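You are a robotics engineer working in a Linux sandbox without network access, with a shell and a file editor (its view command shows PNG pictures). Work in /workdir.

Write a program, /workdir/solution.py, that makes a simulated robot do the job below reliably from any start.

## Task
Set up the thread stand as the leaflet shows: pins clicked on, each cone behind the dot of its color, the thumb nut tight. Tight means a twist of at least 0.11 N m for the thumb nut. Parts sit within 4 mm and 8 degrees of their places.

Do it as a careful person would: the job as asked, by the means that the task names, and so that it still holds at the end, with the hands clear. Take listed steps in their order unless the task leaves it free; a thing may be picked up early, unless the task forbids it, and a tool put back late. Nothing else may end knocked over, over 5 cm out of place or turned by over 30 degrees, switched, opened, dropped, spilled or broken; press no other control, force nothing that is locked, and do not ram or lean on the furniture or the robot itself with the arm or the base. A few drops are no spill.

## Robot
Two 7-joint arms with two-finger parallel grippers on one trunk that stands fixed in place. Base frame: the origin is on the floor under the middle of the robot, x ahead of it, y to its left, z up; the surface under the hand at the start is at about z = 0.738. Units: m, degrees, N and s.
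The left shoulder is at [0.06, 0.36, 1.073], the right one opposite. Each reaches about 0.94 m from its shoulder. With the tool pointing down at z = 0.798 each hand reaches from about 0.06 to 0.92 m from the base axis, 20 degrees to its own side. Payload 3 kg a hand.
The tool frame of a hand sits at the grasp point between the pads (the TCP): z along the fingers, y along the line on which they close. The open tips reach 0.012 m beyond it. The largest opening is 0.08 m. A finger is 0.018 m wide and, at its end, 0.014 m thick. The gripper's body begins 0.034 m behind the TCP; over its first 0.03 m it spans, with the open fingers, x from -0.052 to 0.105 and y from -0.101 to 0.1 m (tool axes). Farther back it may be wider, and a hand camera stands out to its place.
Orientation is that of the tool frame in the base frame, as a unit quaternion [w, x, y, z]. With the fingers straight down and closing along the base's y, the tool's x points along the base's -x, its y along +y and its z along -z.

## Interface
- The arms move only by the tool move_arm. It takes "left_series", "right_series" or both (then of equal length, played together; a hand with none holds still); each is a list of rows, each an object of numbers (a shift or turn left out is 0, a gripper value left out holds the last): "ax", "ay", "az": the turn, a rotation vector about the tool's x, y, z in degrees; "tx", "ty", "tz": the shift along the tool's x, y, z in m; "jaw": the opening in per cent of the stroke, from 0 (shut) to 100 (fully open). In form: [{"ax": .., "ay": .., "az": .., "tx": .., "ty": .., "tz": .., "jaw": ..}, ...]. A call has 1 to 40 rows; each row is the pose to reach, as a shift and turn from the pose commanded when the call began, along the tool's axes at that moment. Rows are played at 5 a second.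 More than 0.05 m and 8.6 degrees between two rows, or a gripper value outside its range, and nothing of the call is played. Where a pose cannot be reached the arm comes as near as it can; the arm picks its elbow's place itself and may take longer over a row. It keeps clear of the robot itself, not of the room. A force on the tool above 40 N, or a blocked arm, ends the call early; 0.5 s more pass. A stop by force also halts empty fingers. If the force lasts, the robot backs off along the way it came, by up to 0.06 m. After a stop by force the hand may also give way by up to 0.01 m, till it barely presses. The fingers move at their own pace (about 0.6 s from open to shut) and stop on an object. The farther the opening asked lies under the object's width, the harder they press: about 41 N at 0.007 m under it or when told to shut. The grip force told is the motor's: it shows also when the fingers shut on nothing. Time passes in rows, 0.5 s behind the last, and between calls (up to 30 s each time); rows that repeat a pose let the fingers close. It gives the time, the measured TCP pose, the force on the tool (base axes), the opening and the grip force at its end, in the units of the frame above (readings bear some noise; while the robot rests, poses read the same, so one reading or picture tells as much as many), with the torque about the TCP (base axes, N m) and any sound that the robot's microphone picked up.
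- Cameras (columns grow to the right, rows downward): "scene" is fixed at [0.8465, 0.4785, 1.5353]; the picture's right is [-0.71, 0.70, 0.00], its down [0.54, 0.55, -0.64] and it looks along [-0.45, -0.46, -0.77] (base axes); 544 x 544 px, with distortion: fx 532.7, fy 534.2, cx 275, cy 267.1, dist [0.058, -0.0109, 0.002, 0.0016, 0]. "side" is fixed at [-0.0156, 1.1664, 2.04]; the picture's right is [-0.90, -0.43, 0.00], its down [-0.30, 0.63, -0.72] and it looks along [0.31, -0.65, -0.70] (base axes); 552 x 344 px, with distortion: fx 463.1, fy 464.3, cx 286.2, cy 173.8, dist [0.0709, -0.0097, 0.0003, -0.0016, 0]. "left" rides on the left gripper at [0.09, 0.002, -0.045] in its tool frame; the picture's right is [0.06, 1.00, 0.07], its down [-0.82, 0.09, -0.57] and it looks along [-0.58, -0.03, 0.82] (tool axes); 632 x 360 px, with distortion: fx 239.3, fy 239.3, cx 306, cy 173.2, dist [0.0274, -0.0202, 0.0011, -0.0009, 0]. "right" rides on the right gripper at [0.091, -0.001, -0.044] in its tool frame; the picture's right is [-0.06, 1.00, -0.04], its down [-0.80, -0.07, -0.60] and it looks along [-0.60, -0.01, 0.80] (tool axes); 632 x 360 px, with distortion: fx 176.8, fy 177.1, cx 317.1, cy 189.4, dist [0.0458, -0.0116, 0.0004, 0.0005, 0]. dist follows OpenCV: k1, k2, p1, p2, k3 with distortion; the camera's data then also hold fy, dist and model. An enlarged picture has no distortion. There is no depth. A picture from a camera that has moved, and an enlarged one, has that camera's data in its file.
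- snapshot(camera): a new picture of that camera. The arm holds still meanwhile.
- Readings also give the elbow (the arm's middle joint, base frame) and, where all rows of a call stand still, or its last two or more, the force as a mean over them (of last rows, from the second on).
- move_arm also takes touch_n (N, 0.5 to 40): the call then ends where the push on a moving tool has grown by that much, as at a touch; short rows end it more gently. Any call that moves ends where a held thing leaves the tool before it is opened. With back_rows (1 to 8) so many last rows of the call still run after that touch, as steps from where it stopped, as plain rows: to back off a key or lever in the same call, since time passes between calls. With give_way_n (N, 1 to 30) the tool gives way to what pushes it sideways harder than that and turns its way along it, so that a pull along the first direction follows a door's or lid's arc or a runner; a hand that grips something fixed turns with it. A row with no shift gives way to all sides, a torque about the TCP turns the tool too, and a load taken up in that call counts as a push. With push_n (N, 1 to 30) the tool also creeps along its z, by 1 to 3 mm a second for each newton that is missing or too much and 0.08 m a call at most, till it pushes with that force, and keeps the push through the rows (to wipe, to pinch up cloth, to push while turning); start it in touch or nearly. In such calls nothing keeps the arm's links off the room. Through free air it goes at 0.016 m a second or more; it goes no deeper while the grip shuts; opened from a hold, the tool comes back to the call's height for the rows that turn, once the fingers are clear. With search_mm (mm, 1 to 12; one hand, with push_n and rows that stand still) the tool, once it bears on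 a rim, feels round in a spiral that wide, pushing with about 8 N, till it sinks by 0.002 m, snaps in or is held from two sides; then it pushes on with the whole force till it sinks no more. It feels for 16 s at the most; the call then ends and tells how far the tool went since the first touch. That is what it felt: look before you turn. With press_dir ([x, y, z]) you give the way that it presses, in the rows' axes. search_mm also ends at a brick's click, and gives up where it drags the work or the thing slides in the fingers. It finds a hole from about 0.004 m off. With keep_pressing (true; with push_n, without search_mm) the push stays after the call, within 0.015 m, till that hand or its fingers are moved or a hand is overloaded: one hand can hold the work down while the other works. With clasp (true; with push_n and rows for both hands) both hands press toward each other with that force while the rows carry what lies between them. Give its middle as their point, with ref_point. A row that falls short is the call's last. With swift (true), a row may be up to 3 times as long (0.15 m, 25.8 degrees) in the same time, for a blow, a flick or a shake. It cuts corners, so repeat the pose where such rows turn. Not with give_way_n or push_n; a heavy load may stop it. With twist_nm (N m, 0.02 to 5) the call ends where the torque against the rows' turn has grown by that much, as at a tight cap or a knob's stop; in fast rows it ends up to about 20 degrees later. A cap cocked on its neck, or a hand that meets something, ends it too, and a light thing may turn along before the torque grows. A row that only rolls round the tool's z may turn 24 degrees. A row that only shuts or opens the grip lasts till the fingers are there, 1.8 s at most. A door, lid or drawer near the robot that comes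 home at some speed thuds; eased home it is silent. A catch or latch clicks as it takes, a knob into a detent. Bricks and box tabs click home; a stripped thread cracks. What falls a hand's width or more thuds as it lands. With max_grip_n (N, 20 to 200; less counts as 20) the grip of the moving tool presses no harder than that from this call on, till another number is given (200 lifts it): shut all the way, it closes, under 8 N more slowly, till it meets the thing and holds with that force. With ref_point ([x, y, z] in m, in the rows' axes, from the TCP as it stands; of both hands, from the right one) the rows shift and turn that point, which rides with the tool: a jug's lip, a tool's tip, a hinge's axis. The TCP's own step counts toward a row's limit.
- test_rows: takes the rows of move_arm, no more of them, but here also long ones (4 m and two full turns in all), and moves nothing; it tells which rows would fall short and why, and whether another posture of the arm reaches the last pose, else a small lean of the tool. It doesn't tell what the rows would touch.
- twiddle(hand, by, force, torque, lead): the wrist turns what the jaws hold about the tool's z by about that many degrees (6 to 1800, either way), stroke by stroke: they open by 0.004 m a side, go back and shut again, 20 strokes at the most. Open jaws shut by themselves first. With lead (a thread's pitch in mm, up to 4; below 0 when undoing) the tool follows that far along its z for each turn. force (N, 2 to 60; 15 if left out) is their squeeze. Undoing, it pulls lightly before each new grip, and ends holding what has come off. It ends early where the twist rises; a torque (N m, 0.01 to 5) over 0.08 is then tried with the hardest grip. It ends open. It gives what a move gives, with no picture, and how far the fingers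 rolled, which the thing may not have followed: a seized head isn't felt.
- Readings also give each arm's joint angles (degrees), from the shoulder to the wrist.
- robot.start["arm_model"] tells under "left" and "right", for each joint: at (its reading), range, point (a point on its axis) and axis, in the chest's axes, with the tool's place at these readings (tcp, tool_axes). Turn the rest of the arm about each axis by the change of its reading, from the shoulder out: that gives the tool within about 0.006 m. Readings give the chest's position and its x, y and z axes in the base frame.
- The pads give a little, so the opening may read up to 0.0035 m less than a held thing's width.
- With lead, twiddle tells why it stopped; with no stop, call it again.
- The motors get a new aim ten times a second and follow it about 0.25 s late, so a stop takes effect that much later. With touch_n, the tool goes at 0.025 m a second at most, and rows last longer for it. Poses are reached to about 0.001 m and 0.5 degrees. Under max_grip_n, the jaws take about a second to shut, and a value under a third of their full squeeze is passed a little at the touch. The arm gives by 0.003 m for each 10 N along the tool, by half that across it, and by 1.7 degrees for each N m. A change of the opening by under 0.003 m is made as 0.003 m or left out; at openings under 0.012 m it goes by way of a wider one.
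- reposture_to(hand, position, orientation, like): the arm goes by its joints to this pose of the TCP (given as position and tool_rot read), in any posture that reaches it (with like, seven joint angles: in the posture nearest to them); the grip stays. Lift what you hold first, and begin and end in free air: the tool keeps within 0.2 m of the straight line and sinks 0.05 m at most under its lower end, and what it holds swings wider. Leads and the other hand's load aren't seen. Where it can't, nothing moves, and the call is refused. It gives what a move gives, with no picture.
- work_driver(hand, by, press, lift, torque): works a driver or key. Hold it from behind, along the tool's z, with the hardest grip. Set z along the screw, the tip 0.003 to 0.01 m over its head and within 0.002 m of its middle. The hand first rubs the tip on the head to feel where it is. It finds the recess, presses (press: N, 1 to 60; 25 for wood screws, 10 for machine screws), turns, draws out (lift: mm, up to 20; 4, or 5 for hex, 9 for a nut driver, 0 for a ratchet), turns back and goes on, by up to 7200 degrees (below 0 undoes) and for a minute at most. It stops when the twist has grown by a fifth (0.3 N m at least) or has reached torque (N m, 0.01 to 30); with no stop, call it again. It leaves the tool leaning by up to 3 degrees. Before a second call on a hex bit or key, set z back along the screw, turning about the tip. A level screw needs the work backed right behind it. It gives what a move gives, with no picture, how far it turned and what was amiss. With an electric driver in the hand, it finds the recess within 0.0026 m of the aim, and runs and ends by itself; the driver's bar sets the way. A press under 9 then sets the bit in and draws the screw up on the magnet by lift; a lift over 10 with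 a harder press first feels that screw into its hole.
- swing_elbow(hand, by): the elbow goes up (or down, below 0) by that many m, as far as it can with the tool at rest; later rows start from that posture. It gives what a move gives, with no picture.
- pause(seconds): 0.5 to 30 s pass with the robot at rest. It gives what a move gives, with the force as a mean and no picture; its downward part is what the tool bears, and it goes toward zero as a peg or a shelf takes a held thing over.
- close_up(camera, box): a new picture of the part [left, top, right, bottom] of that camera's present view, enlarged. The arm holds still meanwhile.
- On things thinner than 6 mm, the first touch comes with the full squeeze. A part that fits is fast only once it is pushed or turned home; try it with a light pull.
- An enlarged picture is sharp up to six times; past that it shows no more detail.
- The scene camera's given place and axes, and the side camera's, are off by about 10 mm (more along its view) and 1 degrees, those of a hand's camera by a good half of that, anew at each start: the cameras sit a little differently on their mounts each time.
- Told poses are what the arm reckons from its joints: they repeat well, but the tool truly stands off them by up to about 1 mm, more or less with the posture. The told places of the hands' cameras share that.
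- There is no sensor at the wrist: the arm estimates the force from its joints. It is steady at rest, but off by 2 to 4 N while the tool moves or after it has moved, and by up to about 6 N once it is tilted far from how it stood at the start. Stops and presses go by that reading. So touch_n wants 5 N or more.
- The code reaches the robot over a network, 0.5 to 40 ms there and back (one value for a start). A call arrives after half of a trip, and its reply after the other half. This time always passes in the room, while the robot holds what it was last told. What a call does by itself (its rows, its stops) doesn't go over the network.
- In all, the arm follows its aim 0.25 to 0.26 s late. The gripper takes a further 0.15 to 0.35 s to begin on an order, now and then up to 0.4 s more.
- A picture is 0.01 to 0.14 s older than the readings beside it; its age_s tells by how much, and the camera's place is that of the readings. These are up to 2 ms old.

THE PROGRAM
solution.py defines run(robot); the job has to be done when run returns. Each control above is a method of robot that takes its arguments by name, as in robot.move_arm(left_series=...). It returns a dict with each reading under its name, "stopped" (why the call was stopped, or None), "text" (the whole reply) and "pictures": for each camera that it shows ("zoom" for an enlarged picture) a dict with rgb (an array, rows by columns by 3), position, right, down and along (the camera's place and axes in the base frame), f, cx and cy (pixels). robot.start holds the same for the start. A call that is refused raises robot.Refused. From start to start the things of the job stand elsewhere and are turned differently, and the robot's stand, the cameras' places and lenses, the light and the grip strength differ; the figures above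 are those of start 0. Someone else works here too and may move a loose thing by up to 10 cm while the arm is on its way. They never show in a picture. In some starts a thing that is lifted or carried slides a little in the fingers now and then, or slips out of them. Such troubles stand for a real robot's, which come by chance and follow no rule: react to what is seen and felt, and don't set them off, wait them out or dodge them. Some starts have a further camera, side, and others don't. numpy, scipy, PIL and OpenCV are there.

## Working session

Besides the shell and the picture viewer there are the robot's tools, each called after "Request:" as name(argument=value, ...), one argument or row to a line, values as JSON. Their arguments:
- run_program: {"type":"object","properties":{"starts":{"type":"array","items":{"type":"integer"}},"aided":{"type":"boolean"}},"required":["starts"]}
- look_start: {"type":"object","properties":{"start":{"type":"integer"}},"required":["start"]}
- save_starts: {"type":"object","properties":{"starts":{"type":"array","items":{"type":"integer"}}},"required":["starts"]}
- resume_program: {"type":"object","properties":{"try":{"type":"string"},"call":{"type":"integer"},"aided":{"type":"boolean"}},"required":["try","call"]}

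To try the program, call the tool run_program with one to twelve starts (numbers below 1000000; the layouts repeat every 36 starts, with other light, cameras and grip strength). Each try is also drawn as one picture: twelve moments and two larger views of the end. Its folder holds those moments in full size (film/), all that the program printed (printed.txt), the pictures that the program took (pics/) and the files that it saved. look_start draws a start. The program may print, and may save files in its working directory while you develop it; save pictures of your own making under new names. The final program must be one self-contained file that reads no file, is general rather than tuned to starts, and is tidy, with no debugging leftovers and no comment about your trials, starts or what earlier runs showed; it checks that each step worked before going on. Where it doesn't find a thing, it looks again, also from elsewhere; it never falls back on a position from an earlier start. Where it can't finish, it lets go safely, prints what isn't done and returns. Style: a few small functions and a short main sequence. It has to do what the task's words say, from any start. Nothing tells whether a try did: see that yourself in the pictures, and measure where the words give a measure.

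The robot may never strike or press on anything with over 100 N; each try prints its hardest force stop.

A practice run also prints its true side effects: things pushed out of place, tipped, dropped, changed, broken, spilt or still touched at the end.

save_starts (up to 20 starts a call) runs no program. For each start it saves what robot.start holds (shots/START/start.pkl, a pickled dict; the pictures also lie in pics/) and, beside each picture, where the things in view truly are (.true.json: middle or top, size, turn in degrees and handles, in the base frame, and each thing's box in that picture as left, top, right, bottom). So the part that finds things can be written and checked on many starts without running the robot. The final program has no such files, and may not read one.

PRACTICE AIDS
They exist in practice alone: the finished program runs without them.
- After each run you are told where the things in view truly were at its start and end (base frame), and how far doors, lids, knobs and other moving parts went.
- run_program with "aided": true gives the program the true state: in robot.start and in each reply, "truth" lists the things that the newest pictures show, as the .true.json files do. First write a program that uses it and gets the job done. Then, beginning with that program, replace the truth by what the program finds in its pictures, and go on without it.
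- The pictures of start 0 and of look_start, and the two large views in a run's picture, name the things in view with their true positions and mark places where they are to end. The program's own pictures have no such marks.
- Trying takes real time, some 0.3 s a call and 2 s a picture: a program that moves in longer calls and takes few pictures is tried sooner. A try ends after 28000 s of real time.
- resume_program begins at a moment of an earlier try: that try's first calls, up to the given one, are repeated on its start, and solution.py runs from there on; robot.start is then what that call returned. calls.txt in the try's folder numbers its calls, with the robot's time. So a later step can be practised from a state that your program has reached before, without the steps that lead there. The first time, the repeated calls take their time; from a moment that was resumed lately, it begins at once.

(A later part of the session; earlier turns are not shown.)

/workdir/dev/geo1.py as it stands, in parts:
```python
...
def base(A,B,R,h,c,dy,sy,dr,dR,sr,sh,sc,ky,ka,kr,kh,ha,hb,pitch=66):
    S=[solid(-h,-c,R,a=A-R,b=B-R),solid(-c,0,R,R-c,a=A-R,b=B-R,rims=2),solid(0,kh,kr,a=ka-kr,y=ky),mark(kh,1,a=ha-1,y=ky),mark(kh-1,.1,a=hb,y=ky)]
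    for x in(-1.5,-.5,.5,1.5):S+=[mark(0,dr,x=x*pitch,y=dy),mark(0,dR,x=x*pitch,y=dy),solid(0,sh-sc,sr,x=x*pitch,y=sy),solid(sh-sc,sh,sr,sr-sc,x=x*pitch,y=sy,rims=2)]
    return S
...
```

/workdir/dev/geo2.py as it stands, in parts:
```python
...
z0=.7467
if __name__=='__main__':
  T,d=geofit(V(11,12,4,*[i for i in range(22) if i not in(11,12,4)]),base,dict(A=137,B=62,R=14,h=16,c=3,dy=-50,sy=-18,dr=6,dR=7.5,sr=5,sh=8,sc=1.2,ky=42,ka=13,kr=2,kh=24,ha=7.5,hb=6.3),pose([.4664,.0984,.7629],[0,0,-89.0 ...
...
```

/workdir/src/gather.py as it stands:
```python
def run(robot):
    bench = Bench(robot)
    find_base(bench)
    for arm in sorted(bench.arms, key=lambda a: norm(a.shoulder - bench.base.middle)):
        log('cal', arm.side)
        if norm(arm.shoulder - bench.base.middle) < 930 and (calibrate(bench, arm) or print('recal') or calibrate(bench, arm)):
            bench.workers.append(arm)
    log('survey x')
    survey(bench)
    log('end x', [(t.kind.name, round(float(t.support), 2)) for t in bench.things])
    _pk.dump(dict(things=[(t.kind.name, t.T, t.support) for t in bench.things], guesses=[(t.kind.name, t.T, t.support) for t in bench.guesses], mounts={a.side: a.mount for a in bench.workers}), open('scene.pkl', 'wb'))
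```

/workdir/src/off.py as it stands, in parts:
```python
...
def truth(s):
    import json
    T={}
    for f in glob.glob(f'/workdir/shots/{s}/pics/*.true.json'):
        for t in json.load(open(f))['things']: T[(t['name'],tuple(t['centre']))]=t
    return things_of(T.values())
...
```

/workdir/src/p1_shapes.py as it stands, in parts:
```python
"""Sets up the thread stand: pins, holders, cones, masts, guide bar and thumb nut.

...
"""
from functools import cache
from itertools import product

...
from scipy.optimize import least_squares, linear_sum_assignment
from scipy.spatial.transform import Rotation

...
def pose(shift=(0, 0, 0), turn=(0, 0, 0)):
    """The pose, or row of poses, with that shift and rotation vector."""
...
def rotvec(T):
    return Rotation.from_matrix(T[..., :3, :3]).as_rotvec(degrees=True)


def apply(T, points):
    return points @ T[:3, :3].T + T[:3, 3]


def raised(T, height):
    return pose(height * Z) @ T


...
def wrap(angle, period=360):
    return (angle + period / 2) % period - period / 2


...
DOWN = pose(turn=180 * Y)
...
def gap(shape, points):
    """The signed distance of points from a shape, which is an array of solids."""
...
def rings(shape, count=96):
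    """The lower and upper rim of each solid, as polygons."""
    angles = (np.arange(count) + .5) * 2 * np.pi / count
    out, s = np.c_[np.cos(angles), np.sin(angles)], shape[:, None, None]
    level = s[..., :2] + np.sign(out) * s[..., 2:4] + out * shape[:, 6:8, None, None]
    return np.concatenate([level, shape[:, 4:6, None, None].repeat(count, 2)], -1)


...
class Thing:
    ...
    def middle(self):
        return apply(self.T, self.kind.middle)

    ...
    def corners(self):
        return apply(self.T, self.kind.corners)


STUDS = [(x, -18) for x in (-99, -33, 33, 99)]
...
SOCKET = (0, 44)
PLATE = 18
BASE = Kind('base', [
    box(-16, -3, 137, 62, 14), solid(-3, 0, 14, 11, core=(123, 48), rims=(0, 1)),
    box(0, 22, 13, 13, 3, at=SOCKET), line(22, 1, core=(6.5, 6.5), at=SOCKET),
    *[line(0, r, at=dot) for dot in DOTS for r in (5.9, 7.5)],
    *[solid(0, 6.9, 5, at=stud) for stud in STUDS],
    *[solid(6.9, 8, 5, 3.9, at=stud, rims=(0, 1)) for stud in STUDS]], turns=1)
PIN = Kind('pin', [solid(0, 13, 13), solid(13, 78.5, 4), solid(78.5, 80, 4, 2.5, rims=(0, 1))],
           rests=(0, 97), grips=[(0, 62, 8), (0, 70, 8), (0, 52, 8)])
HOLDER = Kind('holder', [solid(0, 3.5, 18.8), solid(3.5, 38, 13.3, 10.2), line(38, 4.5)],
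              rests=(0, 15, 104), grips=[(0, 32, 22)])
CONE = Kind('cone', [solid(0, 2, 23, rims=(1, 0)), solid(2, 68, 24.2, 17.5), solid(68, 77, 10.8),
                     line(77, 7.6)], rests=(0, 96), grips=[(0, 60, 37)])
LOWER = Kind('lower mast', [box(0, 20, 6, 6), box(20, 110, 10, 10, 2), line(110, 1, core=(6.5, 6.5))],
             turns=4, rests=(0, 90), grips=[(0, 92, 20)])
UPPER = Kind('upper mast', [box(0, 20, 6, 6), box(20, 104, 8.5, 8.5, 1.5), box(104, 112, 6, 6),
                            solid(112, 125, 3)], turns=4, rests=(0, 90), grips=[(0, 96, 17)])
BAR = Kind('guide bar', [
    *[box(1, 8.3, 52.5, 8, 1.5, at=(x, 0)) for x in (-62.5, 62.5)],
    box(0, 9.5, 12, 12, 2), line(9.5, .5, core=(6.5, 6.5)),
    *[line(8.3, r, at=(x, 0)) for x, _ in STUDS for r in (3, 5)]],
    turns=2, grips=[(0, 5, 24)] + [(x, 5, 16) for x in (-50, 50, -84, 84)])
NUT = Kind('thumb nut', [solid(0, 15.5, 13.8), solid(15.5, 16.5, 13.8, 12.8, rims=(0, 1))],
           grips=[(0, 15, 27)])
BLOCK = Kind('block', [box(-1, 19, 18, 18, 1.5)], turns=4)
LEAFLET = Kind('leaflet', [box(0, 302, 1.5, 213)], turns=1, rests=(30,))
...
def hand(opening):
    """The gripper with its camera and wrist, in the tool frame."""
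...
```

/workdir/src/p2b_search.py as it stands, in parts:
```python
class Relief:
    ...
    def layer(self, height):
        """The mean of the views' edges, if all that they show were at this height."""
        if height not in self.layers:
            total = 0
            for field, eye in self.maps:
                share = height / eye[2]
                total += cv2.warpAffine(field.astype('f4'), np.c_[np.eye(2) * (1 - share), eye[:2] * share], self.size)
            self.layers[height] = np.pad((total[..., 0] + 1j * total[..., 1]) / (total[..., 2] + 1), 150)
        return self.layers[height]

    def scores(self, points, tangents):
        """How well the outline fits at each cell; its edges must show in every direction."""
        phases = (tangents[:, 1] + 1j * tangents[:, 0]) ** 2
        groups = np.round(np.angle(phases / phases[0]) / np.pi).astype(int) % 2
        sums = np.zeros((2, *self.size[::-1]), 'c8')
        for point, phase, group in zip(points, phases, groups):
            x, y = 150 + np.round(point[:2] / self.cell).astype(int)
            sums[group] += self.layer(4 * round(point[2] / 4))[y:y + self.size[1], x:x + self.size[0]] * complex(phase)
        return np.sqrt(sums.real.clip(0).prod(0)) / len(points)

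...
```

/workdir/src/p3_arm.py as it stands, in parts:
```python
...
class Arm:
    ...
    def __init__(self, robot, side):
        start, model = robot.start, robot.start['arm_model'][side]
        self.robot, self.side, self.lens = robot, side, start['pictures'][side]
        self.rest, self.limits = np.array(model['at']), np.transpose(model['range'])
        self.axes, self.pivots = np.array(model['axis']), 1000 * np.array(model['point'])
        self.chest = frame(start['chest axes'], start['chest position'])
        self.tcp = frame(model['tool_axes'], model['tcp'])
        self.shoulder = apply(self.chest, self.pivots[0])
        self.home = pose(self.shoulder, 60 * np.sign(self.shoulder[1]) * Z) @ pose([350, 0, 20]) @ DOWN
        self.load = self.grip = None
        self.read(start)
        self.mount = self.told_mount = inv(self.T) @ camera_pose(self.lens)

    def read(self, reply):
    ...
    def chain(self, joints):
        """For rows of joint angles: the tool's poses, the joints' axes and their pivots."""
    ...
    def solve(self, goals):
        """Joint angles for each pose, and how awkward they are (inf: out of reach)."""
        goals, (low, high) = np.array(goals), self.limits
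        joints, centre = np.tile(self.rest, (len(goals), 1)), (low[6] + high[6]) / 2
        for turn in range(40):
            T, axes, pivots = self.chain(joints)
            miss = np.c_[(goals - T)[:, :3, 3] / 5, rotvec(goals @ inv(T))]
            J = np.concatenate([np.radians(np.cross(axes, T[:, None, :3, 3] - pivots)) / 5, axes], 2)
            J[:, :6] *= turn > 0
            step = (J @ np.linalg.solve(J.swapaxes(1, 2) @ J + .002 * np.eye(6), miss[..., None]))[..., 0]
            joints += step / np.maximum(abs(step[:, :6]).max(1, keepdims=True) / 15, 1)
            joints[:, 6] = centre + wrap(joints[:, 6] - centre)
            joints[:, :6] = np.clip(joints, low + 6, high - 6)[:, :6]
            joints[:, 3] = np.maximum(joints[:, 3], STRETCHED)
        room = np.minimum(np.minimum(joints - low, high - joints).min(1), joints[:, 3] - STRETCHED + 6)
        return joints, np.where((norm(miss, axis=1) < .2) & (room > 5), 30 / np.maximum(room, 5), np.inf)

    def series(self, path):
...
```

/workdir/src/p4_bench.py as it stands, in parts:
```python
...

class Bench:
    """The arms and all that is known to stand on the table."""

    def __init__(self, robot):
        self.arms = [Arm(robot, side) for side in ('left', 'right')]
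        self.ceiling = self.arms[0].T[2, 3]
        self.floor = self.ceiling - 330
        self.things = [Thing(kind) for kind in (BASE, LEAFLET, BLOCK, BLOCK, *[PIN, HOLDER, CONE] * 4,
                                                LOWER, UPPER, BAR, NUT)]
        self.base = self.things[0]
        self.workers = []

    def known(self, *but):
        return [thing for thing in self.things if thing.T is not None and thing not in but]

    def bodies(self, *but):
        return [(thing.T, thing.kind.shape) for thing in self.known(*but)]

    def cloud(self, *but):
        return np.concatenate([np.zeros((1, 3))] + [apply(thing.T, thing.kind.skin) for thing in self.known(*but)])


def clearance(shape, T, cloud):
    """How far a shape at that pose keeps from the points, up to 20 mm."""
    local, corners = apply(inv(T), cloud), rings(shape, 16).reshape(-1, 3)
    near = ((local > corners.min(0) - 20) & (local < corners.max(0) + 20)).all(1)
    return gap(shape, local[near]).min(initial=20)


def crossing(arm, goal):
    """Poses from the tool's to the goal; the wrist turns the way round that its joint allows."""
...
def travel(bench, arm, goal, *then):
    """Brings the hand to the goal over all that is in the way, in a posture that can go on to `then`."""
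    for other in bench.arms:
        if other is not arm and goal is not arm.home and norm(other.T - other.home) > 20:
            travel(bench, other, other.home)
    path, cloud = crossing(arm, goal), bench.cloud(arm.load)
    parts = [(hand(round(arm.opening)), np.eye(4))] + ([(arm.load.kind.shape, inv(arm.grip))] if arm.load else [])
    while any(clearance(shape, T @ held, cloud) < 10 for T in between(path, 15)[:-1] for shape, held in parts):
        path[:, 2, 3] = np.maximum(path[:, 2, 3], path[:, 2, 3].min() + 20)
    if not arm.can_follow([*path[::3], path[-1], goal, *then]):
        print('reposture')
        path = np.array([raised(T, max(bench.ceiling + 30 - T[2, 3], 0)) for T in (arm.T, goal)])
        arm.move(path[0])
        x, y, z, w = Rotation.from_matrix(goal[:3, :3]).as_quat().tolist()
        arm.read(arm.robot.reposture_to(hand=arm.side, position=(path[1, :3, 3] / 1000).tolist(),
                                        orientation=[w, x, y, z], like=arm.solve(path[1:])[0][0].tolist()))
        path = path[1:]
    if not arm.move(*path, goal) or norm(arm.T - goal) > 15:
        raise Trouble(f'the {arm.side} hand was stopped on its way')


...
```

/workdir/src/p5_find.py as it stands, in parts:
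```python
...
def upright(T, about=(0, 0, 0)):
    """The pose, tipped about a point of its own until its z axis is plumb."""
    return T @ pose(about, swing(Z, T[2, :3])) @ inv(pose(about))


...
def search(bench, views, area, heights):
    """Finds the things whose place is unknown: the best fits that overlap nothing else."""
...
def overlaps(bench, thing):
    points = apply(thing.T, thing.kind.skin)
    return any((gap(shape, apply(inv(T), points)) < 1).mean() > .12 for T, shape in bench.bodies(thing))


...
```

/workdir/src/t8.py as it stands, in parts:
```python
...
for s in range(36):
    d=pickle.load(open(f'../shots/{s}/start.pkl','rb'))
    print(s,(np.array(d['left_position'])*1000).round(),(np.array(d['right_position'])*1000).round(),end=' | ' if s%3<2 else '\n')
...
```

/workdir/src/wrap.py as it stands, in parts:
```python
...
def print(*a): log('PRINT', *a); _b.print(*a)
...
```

View /workdir/pics/m1.png

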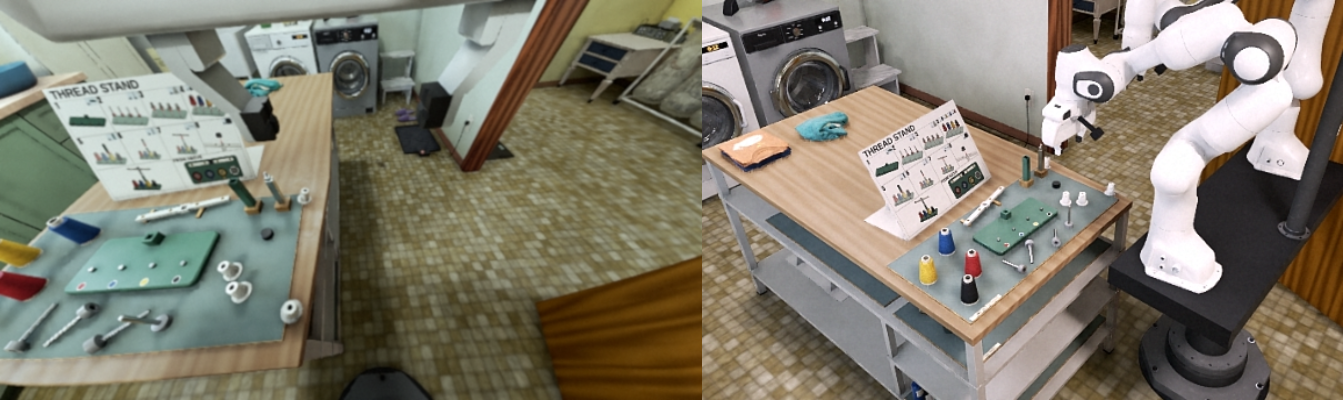

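```bash
cd /workdir/src && python - <<'E'
def sub(f,*pairs):
    s=open(f).read()
    for a,b in zip(pairs[::2],pairs[1::2]):
        assert a in s,(f,a); s=s.replace(a,b)
    open(f,'w').write(s)
open('ed.py','w').write('''def sub(f,*pairs):
    s=open(f).read()
    for a,b in zip(pairs[::2],pairs[1::2]):
        assert a in s,(f,a); s=s.replace(a,b)
    open(f,'w').write(s)
''')
sub('p2b_search.py','+ 1), 150)','+ 1), 80)','x, y = 150 +','x, y = 80 +')
sub('p3_arm.py',"self.home = pose(self.shoulder, 60 * np.sign(self.shoulder[1]) * Z) @ pose([350, 0, 20]) @ DOWN","self.home = pose(self.shoulder + [340, 0, 220]) @ DOWN",
"""        return joints, np.where((norm(miss, axis=1) < .2) & (room > 5), 30 / np.maximum(room, 5), np.inf)
""","""        other_hand = norm(pivots - (self.home[:3, 3] + 80 * Z) * [1, -1, 1], axis=2).min(1)
        fine = (norm(miss, axis=1) < .2) & (room > 5) & (other_hand > 280)
        return joints, np.where(fine, 30 / np.maximum(room, 5), np.inf)
""")
sub('p4_bench.py',"""        self.ceiling = self.arms[0].T[2, 3]
        self.floor = self.ceiling - 330
""","""        self.floor, self.ceiling = 745, 1075
""","""        self.workers = []
""","""        self.seats = [Seat(kind, self.base, (*spot, z), entry, drop)
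                      for kind, spots, z, entry, drop in LEAFLET_STEPS for spot in spots]
        self.workers = []
""","class Bench:",'''# What goes where on the base: at which height, how much higher it meets its seat, how much higher it is let go.
LEAFLET_STEPS = [(PIN, STUDS, 0, 8, 0), (HOLDER, STUDS, 13, 67, 8), (CONE, STUDS, 17, 63, 1),
                 (LOWER, [SOCKET], 2, 20, 0), (UPPER, [SOCKET], 92, 20, 0),
                 (BAR, [SOCKET], 196, 21, 0), (NUT, [SOCKET], 217, 0, 0)]


class Seat:
    """A place for a part, given in the frame of the thing under it."""

    def __init__(self, kind, under, at=(0, 0, 0), entry=0, drop=0):
        self.kind, self.under, self.at, self.entry, self.drop = kind, under, np.array(at), entry, drop

    @property
    def T(self):
        return self.under.T @ pose(self.at)


class Bench:''',"    path, cloud = crossing(arm, goal), bench.cloud(arm.load)\n","""    path, cloud = crossing(arm, goal), bench.cloud(arm.load)
    if len(bench.known()) < len(bench.things):
        path[:, 2, 3] = path[:, 2, 3].clip(bench.ceiling)
""")
sub('p5_find.py',"""    points = apply(thing.T, thing.kind.skin)
    return any((gap(shape, apply(inv(T), points)) < 1).mean() > .12 for T, shape in bench.bodies(thing))
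""",'''    """Whether the thing takes up the room of a known one; only a mast may stand in a block."""
    return any((gap(a.kind.shape, apply(inv(a.T) @ b.T, b.kind.skin)) < 1.5).mean() > .15
               for other in bench.known(thing) if {thing.kind, other.kind} not in ({BLOCK, LOWER}, {BLOCK, UPPER})
               for a, b in ((thing, other), (other, thing)))
''')
sub('p1_shapes.py',"grips=[(0, 60, 37)]","grips=[(0, 60, 38)]","from functools import cache\n","from collections import namedtuple\nfrom functools import cache\n")
E
cat > p6_plan.py <<'E'
# ---------------------------------------------------------------- choosing a grip

Plan = namedtuple('Plan', 'cost arm thing grip opening seat spin')
LEANS = (0, 15, -15, 30, -30, 45, -45, 55, -52, -60, 72)
HOVER = 55


def lowest(shape, poses):
    return (poses[:, 2, :3] @ rings(shape, 16).reshape(-1, 3).T).min(1) + poses[:, 2, 3]


def effort(bench, arm, poses, opening, cloud, lift):
    """How awkward it is to bring the open hand down to each pose from that far above (inf: impossible)."""
    cost = np.full(len(poses), np.inf)
    able = np.flatnonzero(lowest(hand(opening), poses) > bench.floor - 4)
    able = able[lowest(hand(opening)[6:], poses[able]) > bench.floor + 3]
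    if len(able):
        joints, strain = arm.solve(np.r_[poses[able], raised(poses[able], lift)])
        _, axes, pivots = arm.chain(joints)
        for k, worst, axis, elbow, wrist in zip(able, strain.reshape(2, -1).max(0), axes[:, 5], pivots[:, 3], pivots[:, 4]):
            forearm = wrist + np.array([55 * axis, -55 * axis, (elbow - wrist) / 3])
            if worst < np.inf and forearm[:, 2].min() > bench.floor + 75 and cdist(forearm, cloud).min() > 80:
                free = clearance(hand(opening), poses[k], cloud)
                cost[k] = worst + 15 / free if free > 1.5 else np.inf
    return cost


def spins(kind):
    return pose(turn=np.arange(0, 360, 360 / kind.turns)[:, None] * Z)


def grips(bench, arm, thing, cloud):
    """The ways to pick the thing up, as (cost, tool pose in the thing's frame, opening)."""
    kind = thing.kind
    for (rank, (x, z, width)), lean in product(enumerate(kind.grips), LEANS[:1 if kind is NUT else None]):
        opening, plain = width + 11, pose([x, 0, z]) @ DOWN @ pose(turn=lean * Y)
        if clearance(hand(opening), plain, kind.skin) > 2:
            poses = thing.T @ spins(kind) @ plain
            rise = (thing.corners[:, 2].min() + 1.5 - lowest(hand(opening)[:6], poses)).clip(0)
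            poses[:, 2, 3] += rise
            cost = np.where(rise < 12, rank / 2 + abs(lean) / 15 + rise / 5 + 20 * abs(poses[:, 2, 1]), np.inf)
            cost[rise < 12] += effort(bench, arm, poses[rise < 12], opening, cloud, HOVER)
            if cost.min() < np.inf:
                yield cost.min(), inv(thing.T) @ poses[cost.argmin()], opening


def plan_move(bench, thing, seats, cloud=None):
    """The easiest way to bring the thing to one of the seats in one grip, or None."""
    cloud, best = bench.cloud(thing) if cloud is None else cloud, None
    ways = [(*way, arm) for arm in bench.workers for way in grips(bench, arm, thing, cloud)]
    for (cost, grip, opening, arm), seat in product(sorted(ways, key=lambda way: way[0]), seats):
        if best and best.cost < cost + 1.7:
            break
        poses = raised(seat.T, seat.drop) @ spins(thing.kind) @ grip
        total = cost + effort(bench, arm, poses, opening, cloud, seat.entry + 25)
        if total.min() < (best.cost if best else np.inf):
            best = Plan(total.min(), arm, thing, grip, opening, seat, spins(thing.kind)[total.argmin()])
    return best


def free_spots(bench, thing):
    """Places on the mat where the thing can stand, the roomiest first."""
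    cloud, kind, spots = bench.cloud(thing), thing.kind, []
    for x, y, yaw in product(range(-360, 361, 20), range(-160, 161, 20), range(0, 180, 15 if kind is BAR else 180)):
        T = bench.base.T @ pose([x, y, -PLATE], yaw * Z)
        ends = apply(T, np.linspace(-1, 1, 9)[:, None] * kind.corners[:, 0].max() * X)[:, :2]
        if all(cv2.pointPolygonTest(bench.mat, end, True) > 0 for end in ends[[1, -2]]):
            room = cdist(ends, cloud[:, :2]).min() - kind.corners[:, 1].max()
            if room > 18:
                spots.append((np.hypot(x, y) / 10 - min(room, 70), T))
    chosen = []
    for _, T in sorted(spots, key=lambda spot: spot[0]):
        if all(norm(apply(T - other, kind.corners[0])) > 45 for other in chosen):
            chosen.append(T)
            yield Seat(kind, Thing(kind, T))


def plan_relay(bench, thing, seats, later=None):
    """A way to stand the thing on the mat where it can be taken on to a seat, or None."""
    if any(next(grips(bench, arm, thing, bench.cloud(thing)), None) for arm in bench.workers):
        for spot in free_spots(bench, thing):
            onward = plan_move(bench, spot.under, seats, bench.cloud(thing) if later is None else later)
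            if onward and (plan := plan_move(bench, thing, [spot])):
                return plan
    return None


def finished_cloud(bench):
    """What will be in the way when the guide bar's turn has come."""
    fixed = [thing for thing in bench.known() if thing.kind in (BASE, LEAFLET, BLOCK, NUT)]
    seats = [seat for seat in bench.seats if seat.kind not in (BAR, NUT)]
    return np.concatenate([apply(item.T, item.kind.skin) for item in fixed + seats])


E
python - <<'E'
from ed import sub
sub('p1_shapes.py',"from scipy.spatial.transform","from scipy.spatial.distance import cdist\nfrom scipy.spatial.transform")
E
../build.sh gather.py wrap.py
cat > sim.py <<'E'
from off import *
NAMES={k.name:k for k in(BASE,PIN,HOLDER,CONE,LOWER,UPPER,BAR,NUT,BLOCK,LEAFLET)}
def bench_of(s):
    class R: start=pickle.load(open(f'../shots/{s}/start.pkl','rb'))
    b=Bench(R);TR=truth(s);B=[t for t in TR if t.kind is BASE][0];b.base.T=B.T;b.floor=B.T[2,3]-PLATE
    for t in TR:
        if t.kind is PIN and t.tilt>50:
            t.T=t.T@pose([0,0,40],(96.7-t.tilt)*Y)@pose([0,0,-40]);t.T=raised(t.T,b.floor-t.corners[:,2].min())
        if t.kind is BAR:t.T=upright(t.T)
    b.things=[b.base]+[t for t in TR if t.kind is not BASE]+[Thing(BLOCK,t.T) for t in TR if t.kind in(LOWER,UPPER)]
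    fs=[f for f in sorted(glob.glob(f'../runs/*/scene.pkl')) if int(re.search(r'start(\d+)',f)[1])%36==s]
    if fs: b.things+=[Thing(NAMES[n],T) for n,T,_ in pickle.load(open(fs[-1],'rb'))['things'] if n in('leaflet','thumb nut') and T is not None]
    b.workers=[a for a in b.arms if norm(a.shoulder-B.middle)<930]
    b.mat=cv2.convexHull(np.float32([t.middle[:2] for t in b.things if t.kind is not LEAFLET]))
    return b,bool(fs)
def desc(p):
    a=np.degrees(np.arccos(np.clip(-p.grip[2,2],-1,1)))*np.sign(p.grip[2,0])
    return f"{p.arm.side[0]}{a:.0f}"*1+(f"x{p.grip[0,3]:.0f}" if p.thing.kind is BAR else '')+f":{p.cost:.0f}"
if __name__=='__main__':
  for s in map(int,sys.argv[1:]):
    t0=time.time();b,lf=bench_of(s);bar=[t for t in b.things if t.kind is BAR][0];o=[]
    L=inv(b.base.T)@bar.T;o.append(f'bar({L[0,3]:.0f},{L[1,3]:.0f},{wrap(rotvec(L)[2],180):.0f})')
    if lf:
        le=[t for t in b.things if t.kind is LEAFLET][0];o.append('lf'+str((-apply(inv(upright(le.T))@bar.T,np.array([[-84,0,0],[84,0,0]]))[:,0]).round()))
    def do(p,relay=False):
        o.append('>'*relay+desc(p));p.thing.T=p.seat.T@(p.spin if relay else np.eye(4));p.thing.seat=None if relay else p.seat
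    for kind in(PIN,HOLDER,CONE,LOWER,UPPER,BAR,NUT)[:6+lf]:
        if kind in(PIN,HOLDER,CONE,LOWER) and not plan_move(b,bar,b.seats[-2:-1],finished_cloud(b)):
            p=plan_relay(b,bar,b.seats[-2:-1],finished_cloud(b));o.append('B')
            if p:do(p,True)
        o.append('|')
        while loose:=[t for t in b.things if t.kind is kind and not t.seat]:
            free=[x for x in b.seats if x.kind is kind and all(t.seat is not x for t in b.things)]
            S=lambda t:free if kind is not CONE else [b.seats[8+['red','blue','yellow','black'].index(t.name.split()[0])]]
            loose.sort(key=lambda t:t.T[2,2])
            if p:=next(filter(None,(plan_move(b,t,S(t)) for t in loose)),None):do(p)
            elif p:=next(filter(None,(plan_relay(b,t,S(t)) for t in loose)),None):do(p,True)
            else:
                o.append('FAIL');t=loose[0];t.seat=S(t)[0];t.T=t.seat.T
    print(s,' '.join(o).replace('-0:',':').replace('l0:','l').replace('r0:','r').replace('l:','l').replace('r:','r'),f'{time.time()-t0:.0f}s',flush=True)
E
export OMP_NUM_THREADS=1 OPENBLAS_NUM_THREADS=1; timeout 560 python sim.py $(seq 0 17) > /tmp/a 2>&1 & timeout 560 python sim.py $(seq 18 35) > /tmp/b 2>&1; wait; cat /tmp/a /tmp/b
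```

```text
0 bar(-1,125,-9) lf[107.  88.] | r3 r3 l3 FAIL | r-30:6 l4 l5 r-15:5 | r3 r4 l4 l4 | l3 | r3 | r-0x-84:7 | r3 15s
1 bar(-14,106,8) lf[112.  54.] B >l-0x-50:7 | r3 r3 l4 FAIL | r15:6 l4 l5 l5 | r3 r3 r-15:4 r3 | r3 | l3 | l-0x-50:5 | l3 17s
2 bar(-14,100,-4) lf[121.  91.] B >r-0x-50:7 | r-52:8 l3 r-52:8 r3 | l4 r45:6 r5 l4 | l-15:4 l3 l15:5 l3 | r3 | r3 | r-0x50:5 | r3 15s
3 bar(-65,107,6) | l-60:10 l3 l3 l3 | r4 l4 l4 r15:5 | l-30:6 l-45:7 l-15:4 l-15:4 | r3 | r3 | r-15x-84:11 14s
4 bar(38,154,-18) lf[70. 27.] | l72:12 r-52:8 FAIL FAIL | r15:6 l4 l4 l4 | l55:13 l3 l3 l-30:6 | r3 | r3 | r-15x-84:12 | r3 12s
5 bar(-2,131,8) lf[119.  90.] | r3 r72:18 FAIL FAIL | l4 r-15:6 l4 l4 | l3 l3 l-15:4 l-15:4 | l3 | l3 | r-0x50:6 | l3 13s
6 bar(-38,117,-5) lf[86. 96.] | l-60:9 l3 r3 r3 | l15:5 l4 l4 l4 | l3 l-30:5 l30:6 l3 | r3 | r3 | r-15x84:11 | r3 15s
7 bar(20,124,-20) | l72:11 FAIL FAIL FAIL | l4 l4 l4 l4 | l3 l15:4 l3 l3 | r3 | r3 | r-15x-50:10 12s
8 bar(-1,105,-1) lf[100.  89.] B | r-52:9 r3 r3 FAIL B >r-0x-50:6 | l4 l4 l4 r4 | l2 l3 l3 l3 | l3 | l3 | r-0x0:9 | l3 16s
9 bar(7,143,12) | l72:10 l-30:6 FAIL FAIL | l5 l30:6 l15:6 l30:6 | l3 l3 l4 l3 | l3 | l3 | l30x0:8 22s
10 bar(-67,113,1) | r-60:9 r-52:10 r15:4 r-60:13 | r4 r4 r-15:5 l5 | l3 l3 l4 l3 | l3 | l3 | l-15x-84:7 12s
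11 bar(62,-148,-11) | r-52:9 FAIL FAIL FAIL | l4 r4 l4 l4 | l3 l3 l2 l3 | r3 | r3 | l-0x50:5 12s
12 bar(-36,103,-10) B | r-60:11 r-52:9 FAIL FAIL B | r-30:7 l4 r4 r4 B | l3 l3 l4 l3 B | r3 | r3 | FAIL 40s
13 bar(25,117,12) | l3 l3 r3 r-52:9 | r4 l4 l4 l4 | l30:5 l3 l15:4 l3 | l3 | l3 | r-0x50:5 14s
14 bar(-18,150,15) | r72:16 r-52:9 FAIL FAIL | l4 r4 r4 l4 | l3 l3 l3 l3 | r3 | r3 | r-0x84:6 11s
15 bar(9,137,23) B >l-0x0:5 | r3 l3 l2 l3 | r4 r4 l4 r4 | r3 r2 r3 r3 | r3 | r-15:4 | r-0x-84:6 15s
16 bar(17,118,7) | r-52:9 r-52:8 r2 FAIL | l4 r5 l4 l5 | r-30:5 l-45:12 l-15:4 l4 | r3 | r4 | r-0x-50:5 11s
17 bar(-11,112,10) | r72:12 r-52:10 l3 l-60:9 | r5 l4 l4 l4 | l3 l4 l-15:4 l3 | r3 | r-15:4 | r-0x50:6 12s
18 bar(27,120,16) | r3 l3 FAIL FAIL | r15:6 l4 r4 r15:5 | l3 l3 l3 l3 | r3 | r3 | r-0x84:7 14s
19 bar(-19,113,0) | l-60:12 FAIL FAIL l-60:14 | l5 l4 l4 l5 | l3 l3 l3 l3 | l3 | l3 | l-30x-50:9 7s
20 bar(45,96,-1) | l-52:9 l-60:10 FAIL FAIL | r45:7 l4 r55:9 l4 | l3 l4 l3 l-15:4 | r3 | r3 | r-30x-84:10 36s
21 bar(30,-116,-1) B >r-0x0:6 | l-60:10 l3 l3 FAIL | l4 r4 l4 r5 | l3 l3 l-30:5 l-15:4 | r3 | r3 | l-0x50:5 18s
22 bar(-0,127,-8) | r3 r3 FAIL FAIL | r-15:5 l4 l4 l4 | l3 l-15:4 l30:5 l3 | l3 | l3 | r-0x-84:6 14s
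23 bar(46,128,-11) | r72:12 r72:17 r3 FAIL | l5 l4 l4 l4 | l45:11 r30:5 l15:4 l3 | r3 | r3 | r-0x50:5 12s
24 bar(-0,132,-5) | l3 FAIL FAIL FAIL | l4 l4 l4 l5 | l15:4 l3 l3 l15:4 | r3 | r3 | r-0x-84:6 14s
25 bar(-1,130,-5) | l-52:8 l72:10 r-52:10 FAIL | l4 l4 l4 l5 | l3 l30:6 l3 l-15:4 | l3 | l3 | r-0x-84:7 11s
26 bar(-8,123,-10) | l-52:8 l-60:9 l3 r72:11 | r4 l-30:6 l4 l4 | l3 l3 l3 l15:4 | l3 | r-15:4 | r-0x-84:7 10s
27 bar(1,144,-4) | l3 l3 FAIL FAIL | l4 r4 r4 r-30:6 | l3 l3 l3 l3 | r3 | r3 | r-15x-84:7 13s
28 bar(9,99,-6) B >r-0x-50:7 | r72:14 l3 l3 FAIL | l4 l4 r-30:6 l4 | r30:6 l-15:5 l3 l3 | r3 | r3 | r-0x0:6 15s
29 bar(-1,130,0) | r-52:8 FAIL FAIL FAIL | l4 l4 l4 l4 | l3 l3 l-15:4 l-15:4 | r3 | r3 | r-0x50:6 12s
30 bar(10,96,7) | r3 l3 FAIL FAIL | l4 r15:6 l15:6 l4 | l3 l-15:5 l-15:4 l3 | l3 | l3 | r-30x84:11 15s
31 bar(4,127,6) | r-52:9 l3 l3 r3 | l4 l4 r30:8 l-30:6 | l30:6 l3 l3 l55:9 | r3 | r3 | r-0x-50:5 14s
32 bar(-38,160,-4) | l3 r3 r3 FAIL | l4 l4 l4 l4 | l3 l-15:5 l3 l30:5 | r3 | r3 | r-15x84:7 15s
33 bar(-2,124,-6) | l3 r3 FAIL FAIL | l4 l4 l4 r30:8 | l3 l3 l-15:4 l3 | r3 | r3 | r-0x-84:6 14s
34 bar(-24,99,5) | l-52:8 r3 l72:10 FAIL | l4 r15:5 l4 l4 | l-45:7 l3 l3 l-15:5 | r3 | r3 | r-0x-84:7 11s
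35 bar(-2,128,0) | l3 l3 l3 FAIL | l4 r4 l45:7 l4 | l30:6 l3 l3 l15:5 | r3 | r3 | r-0x-84:6 13s
```

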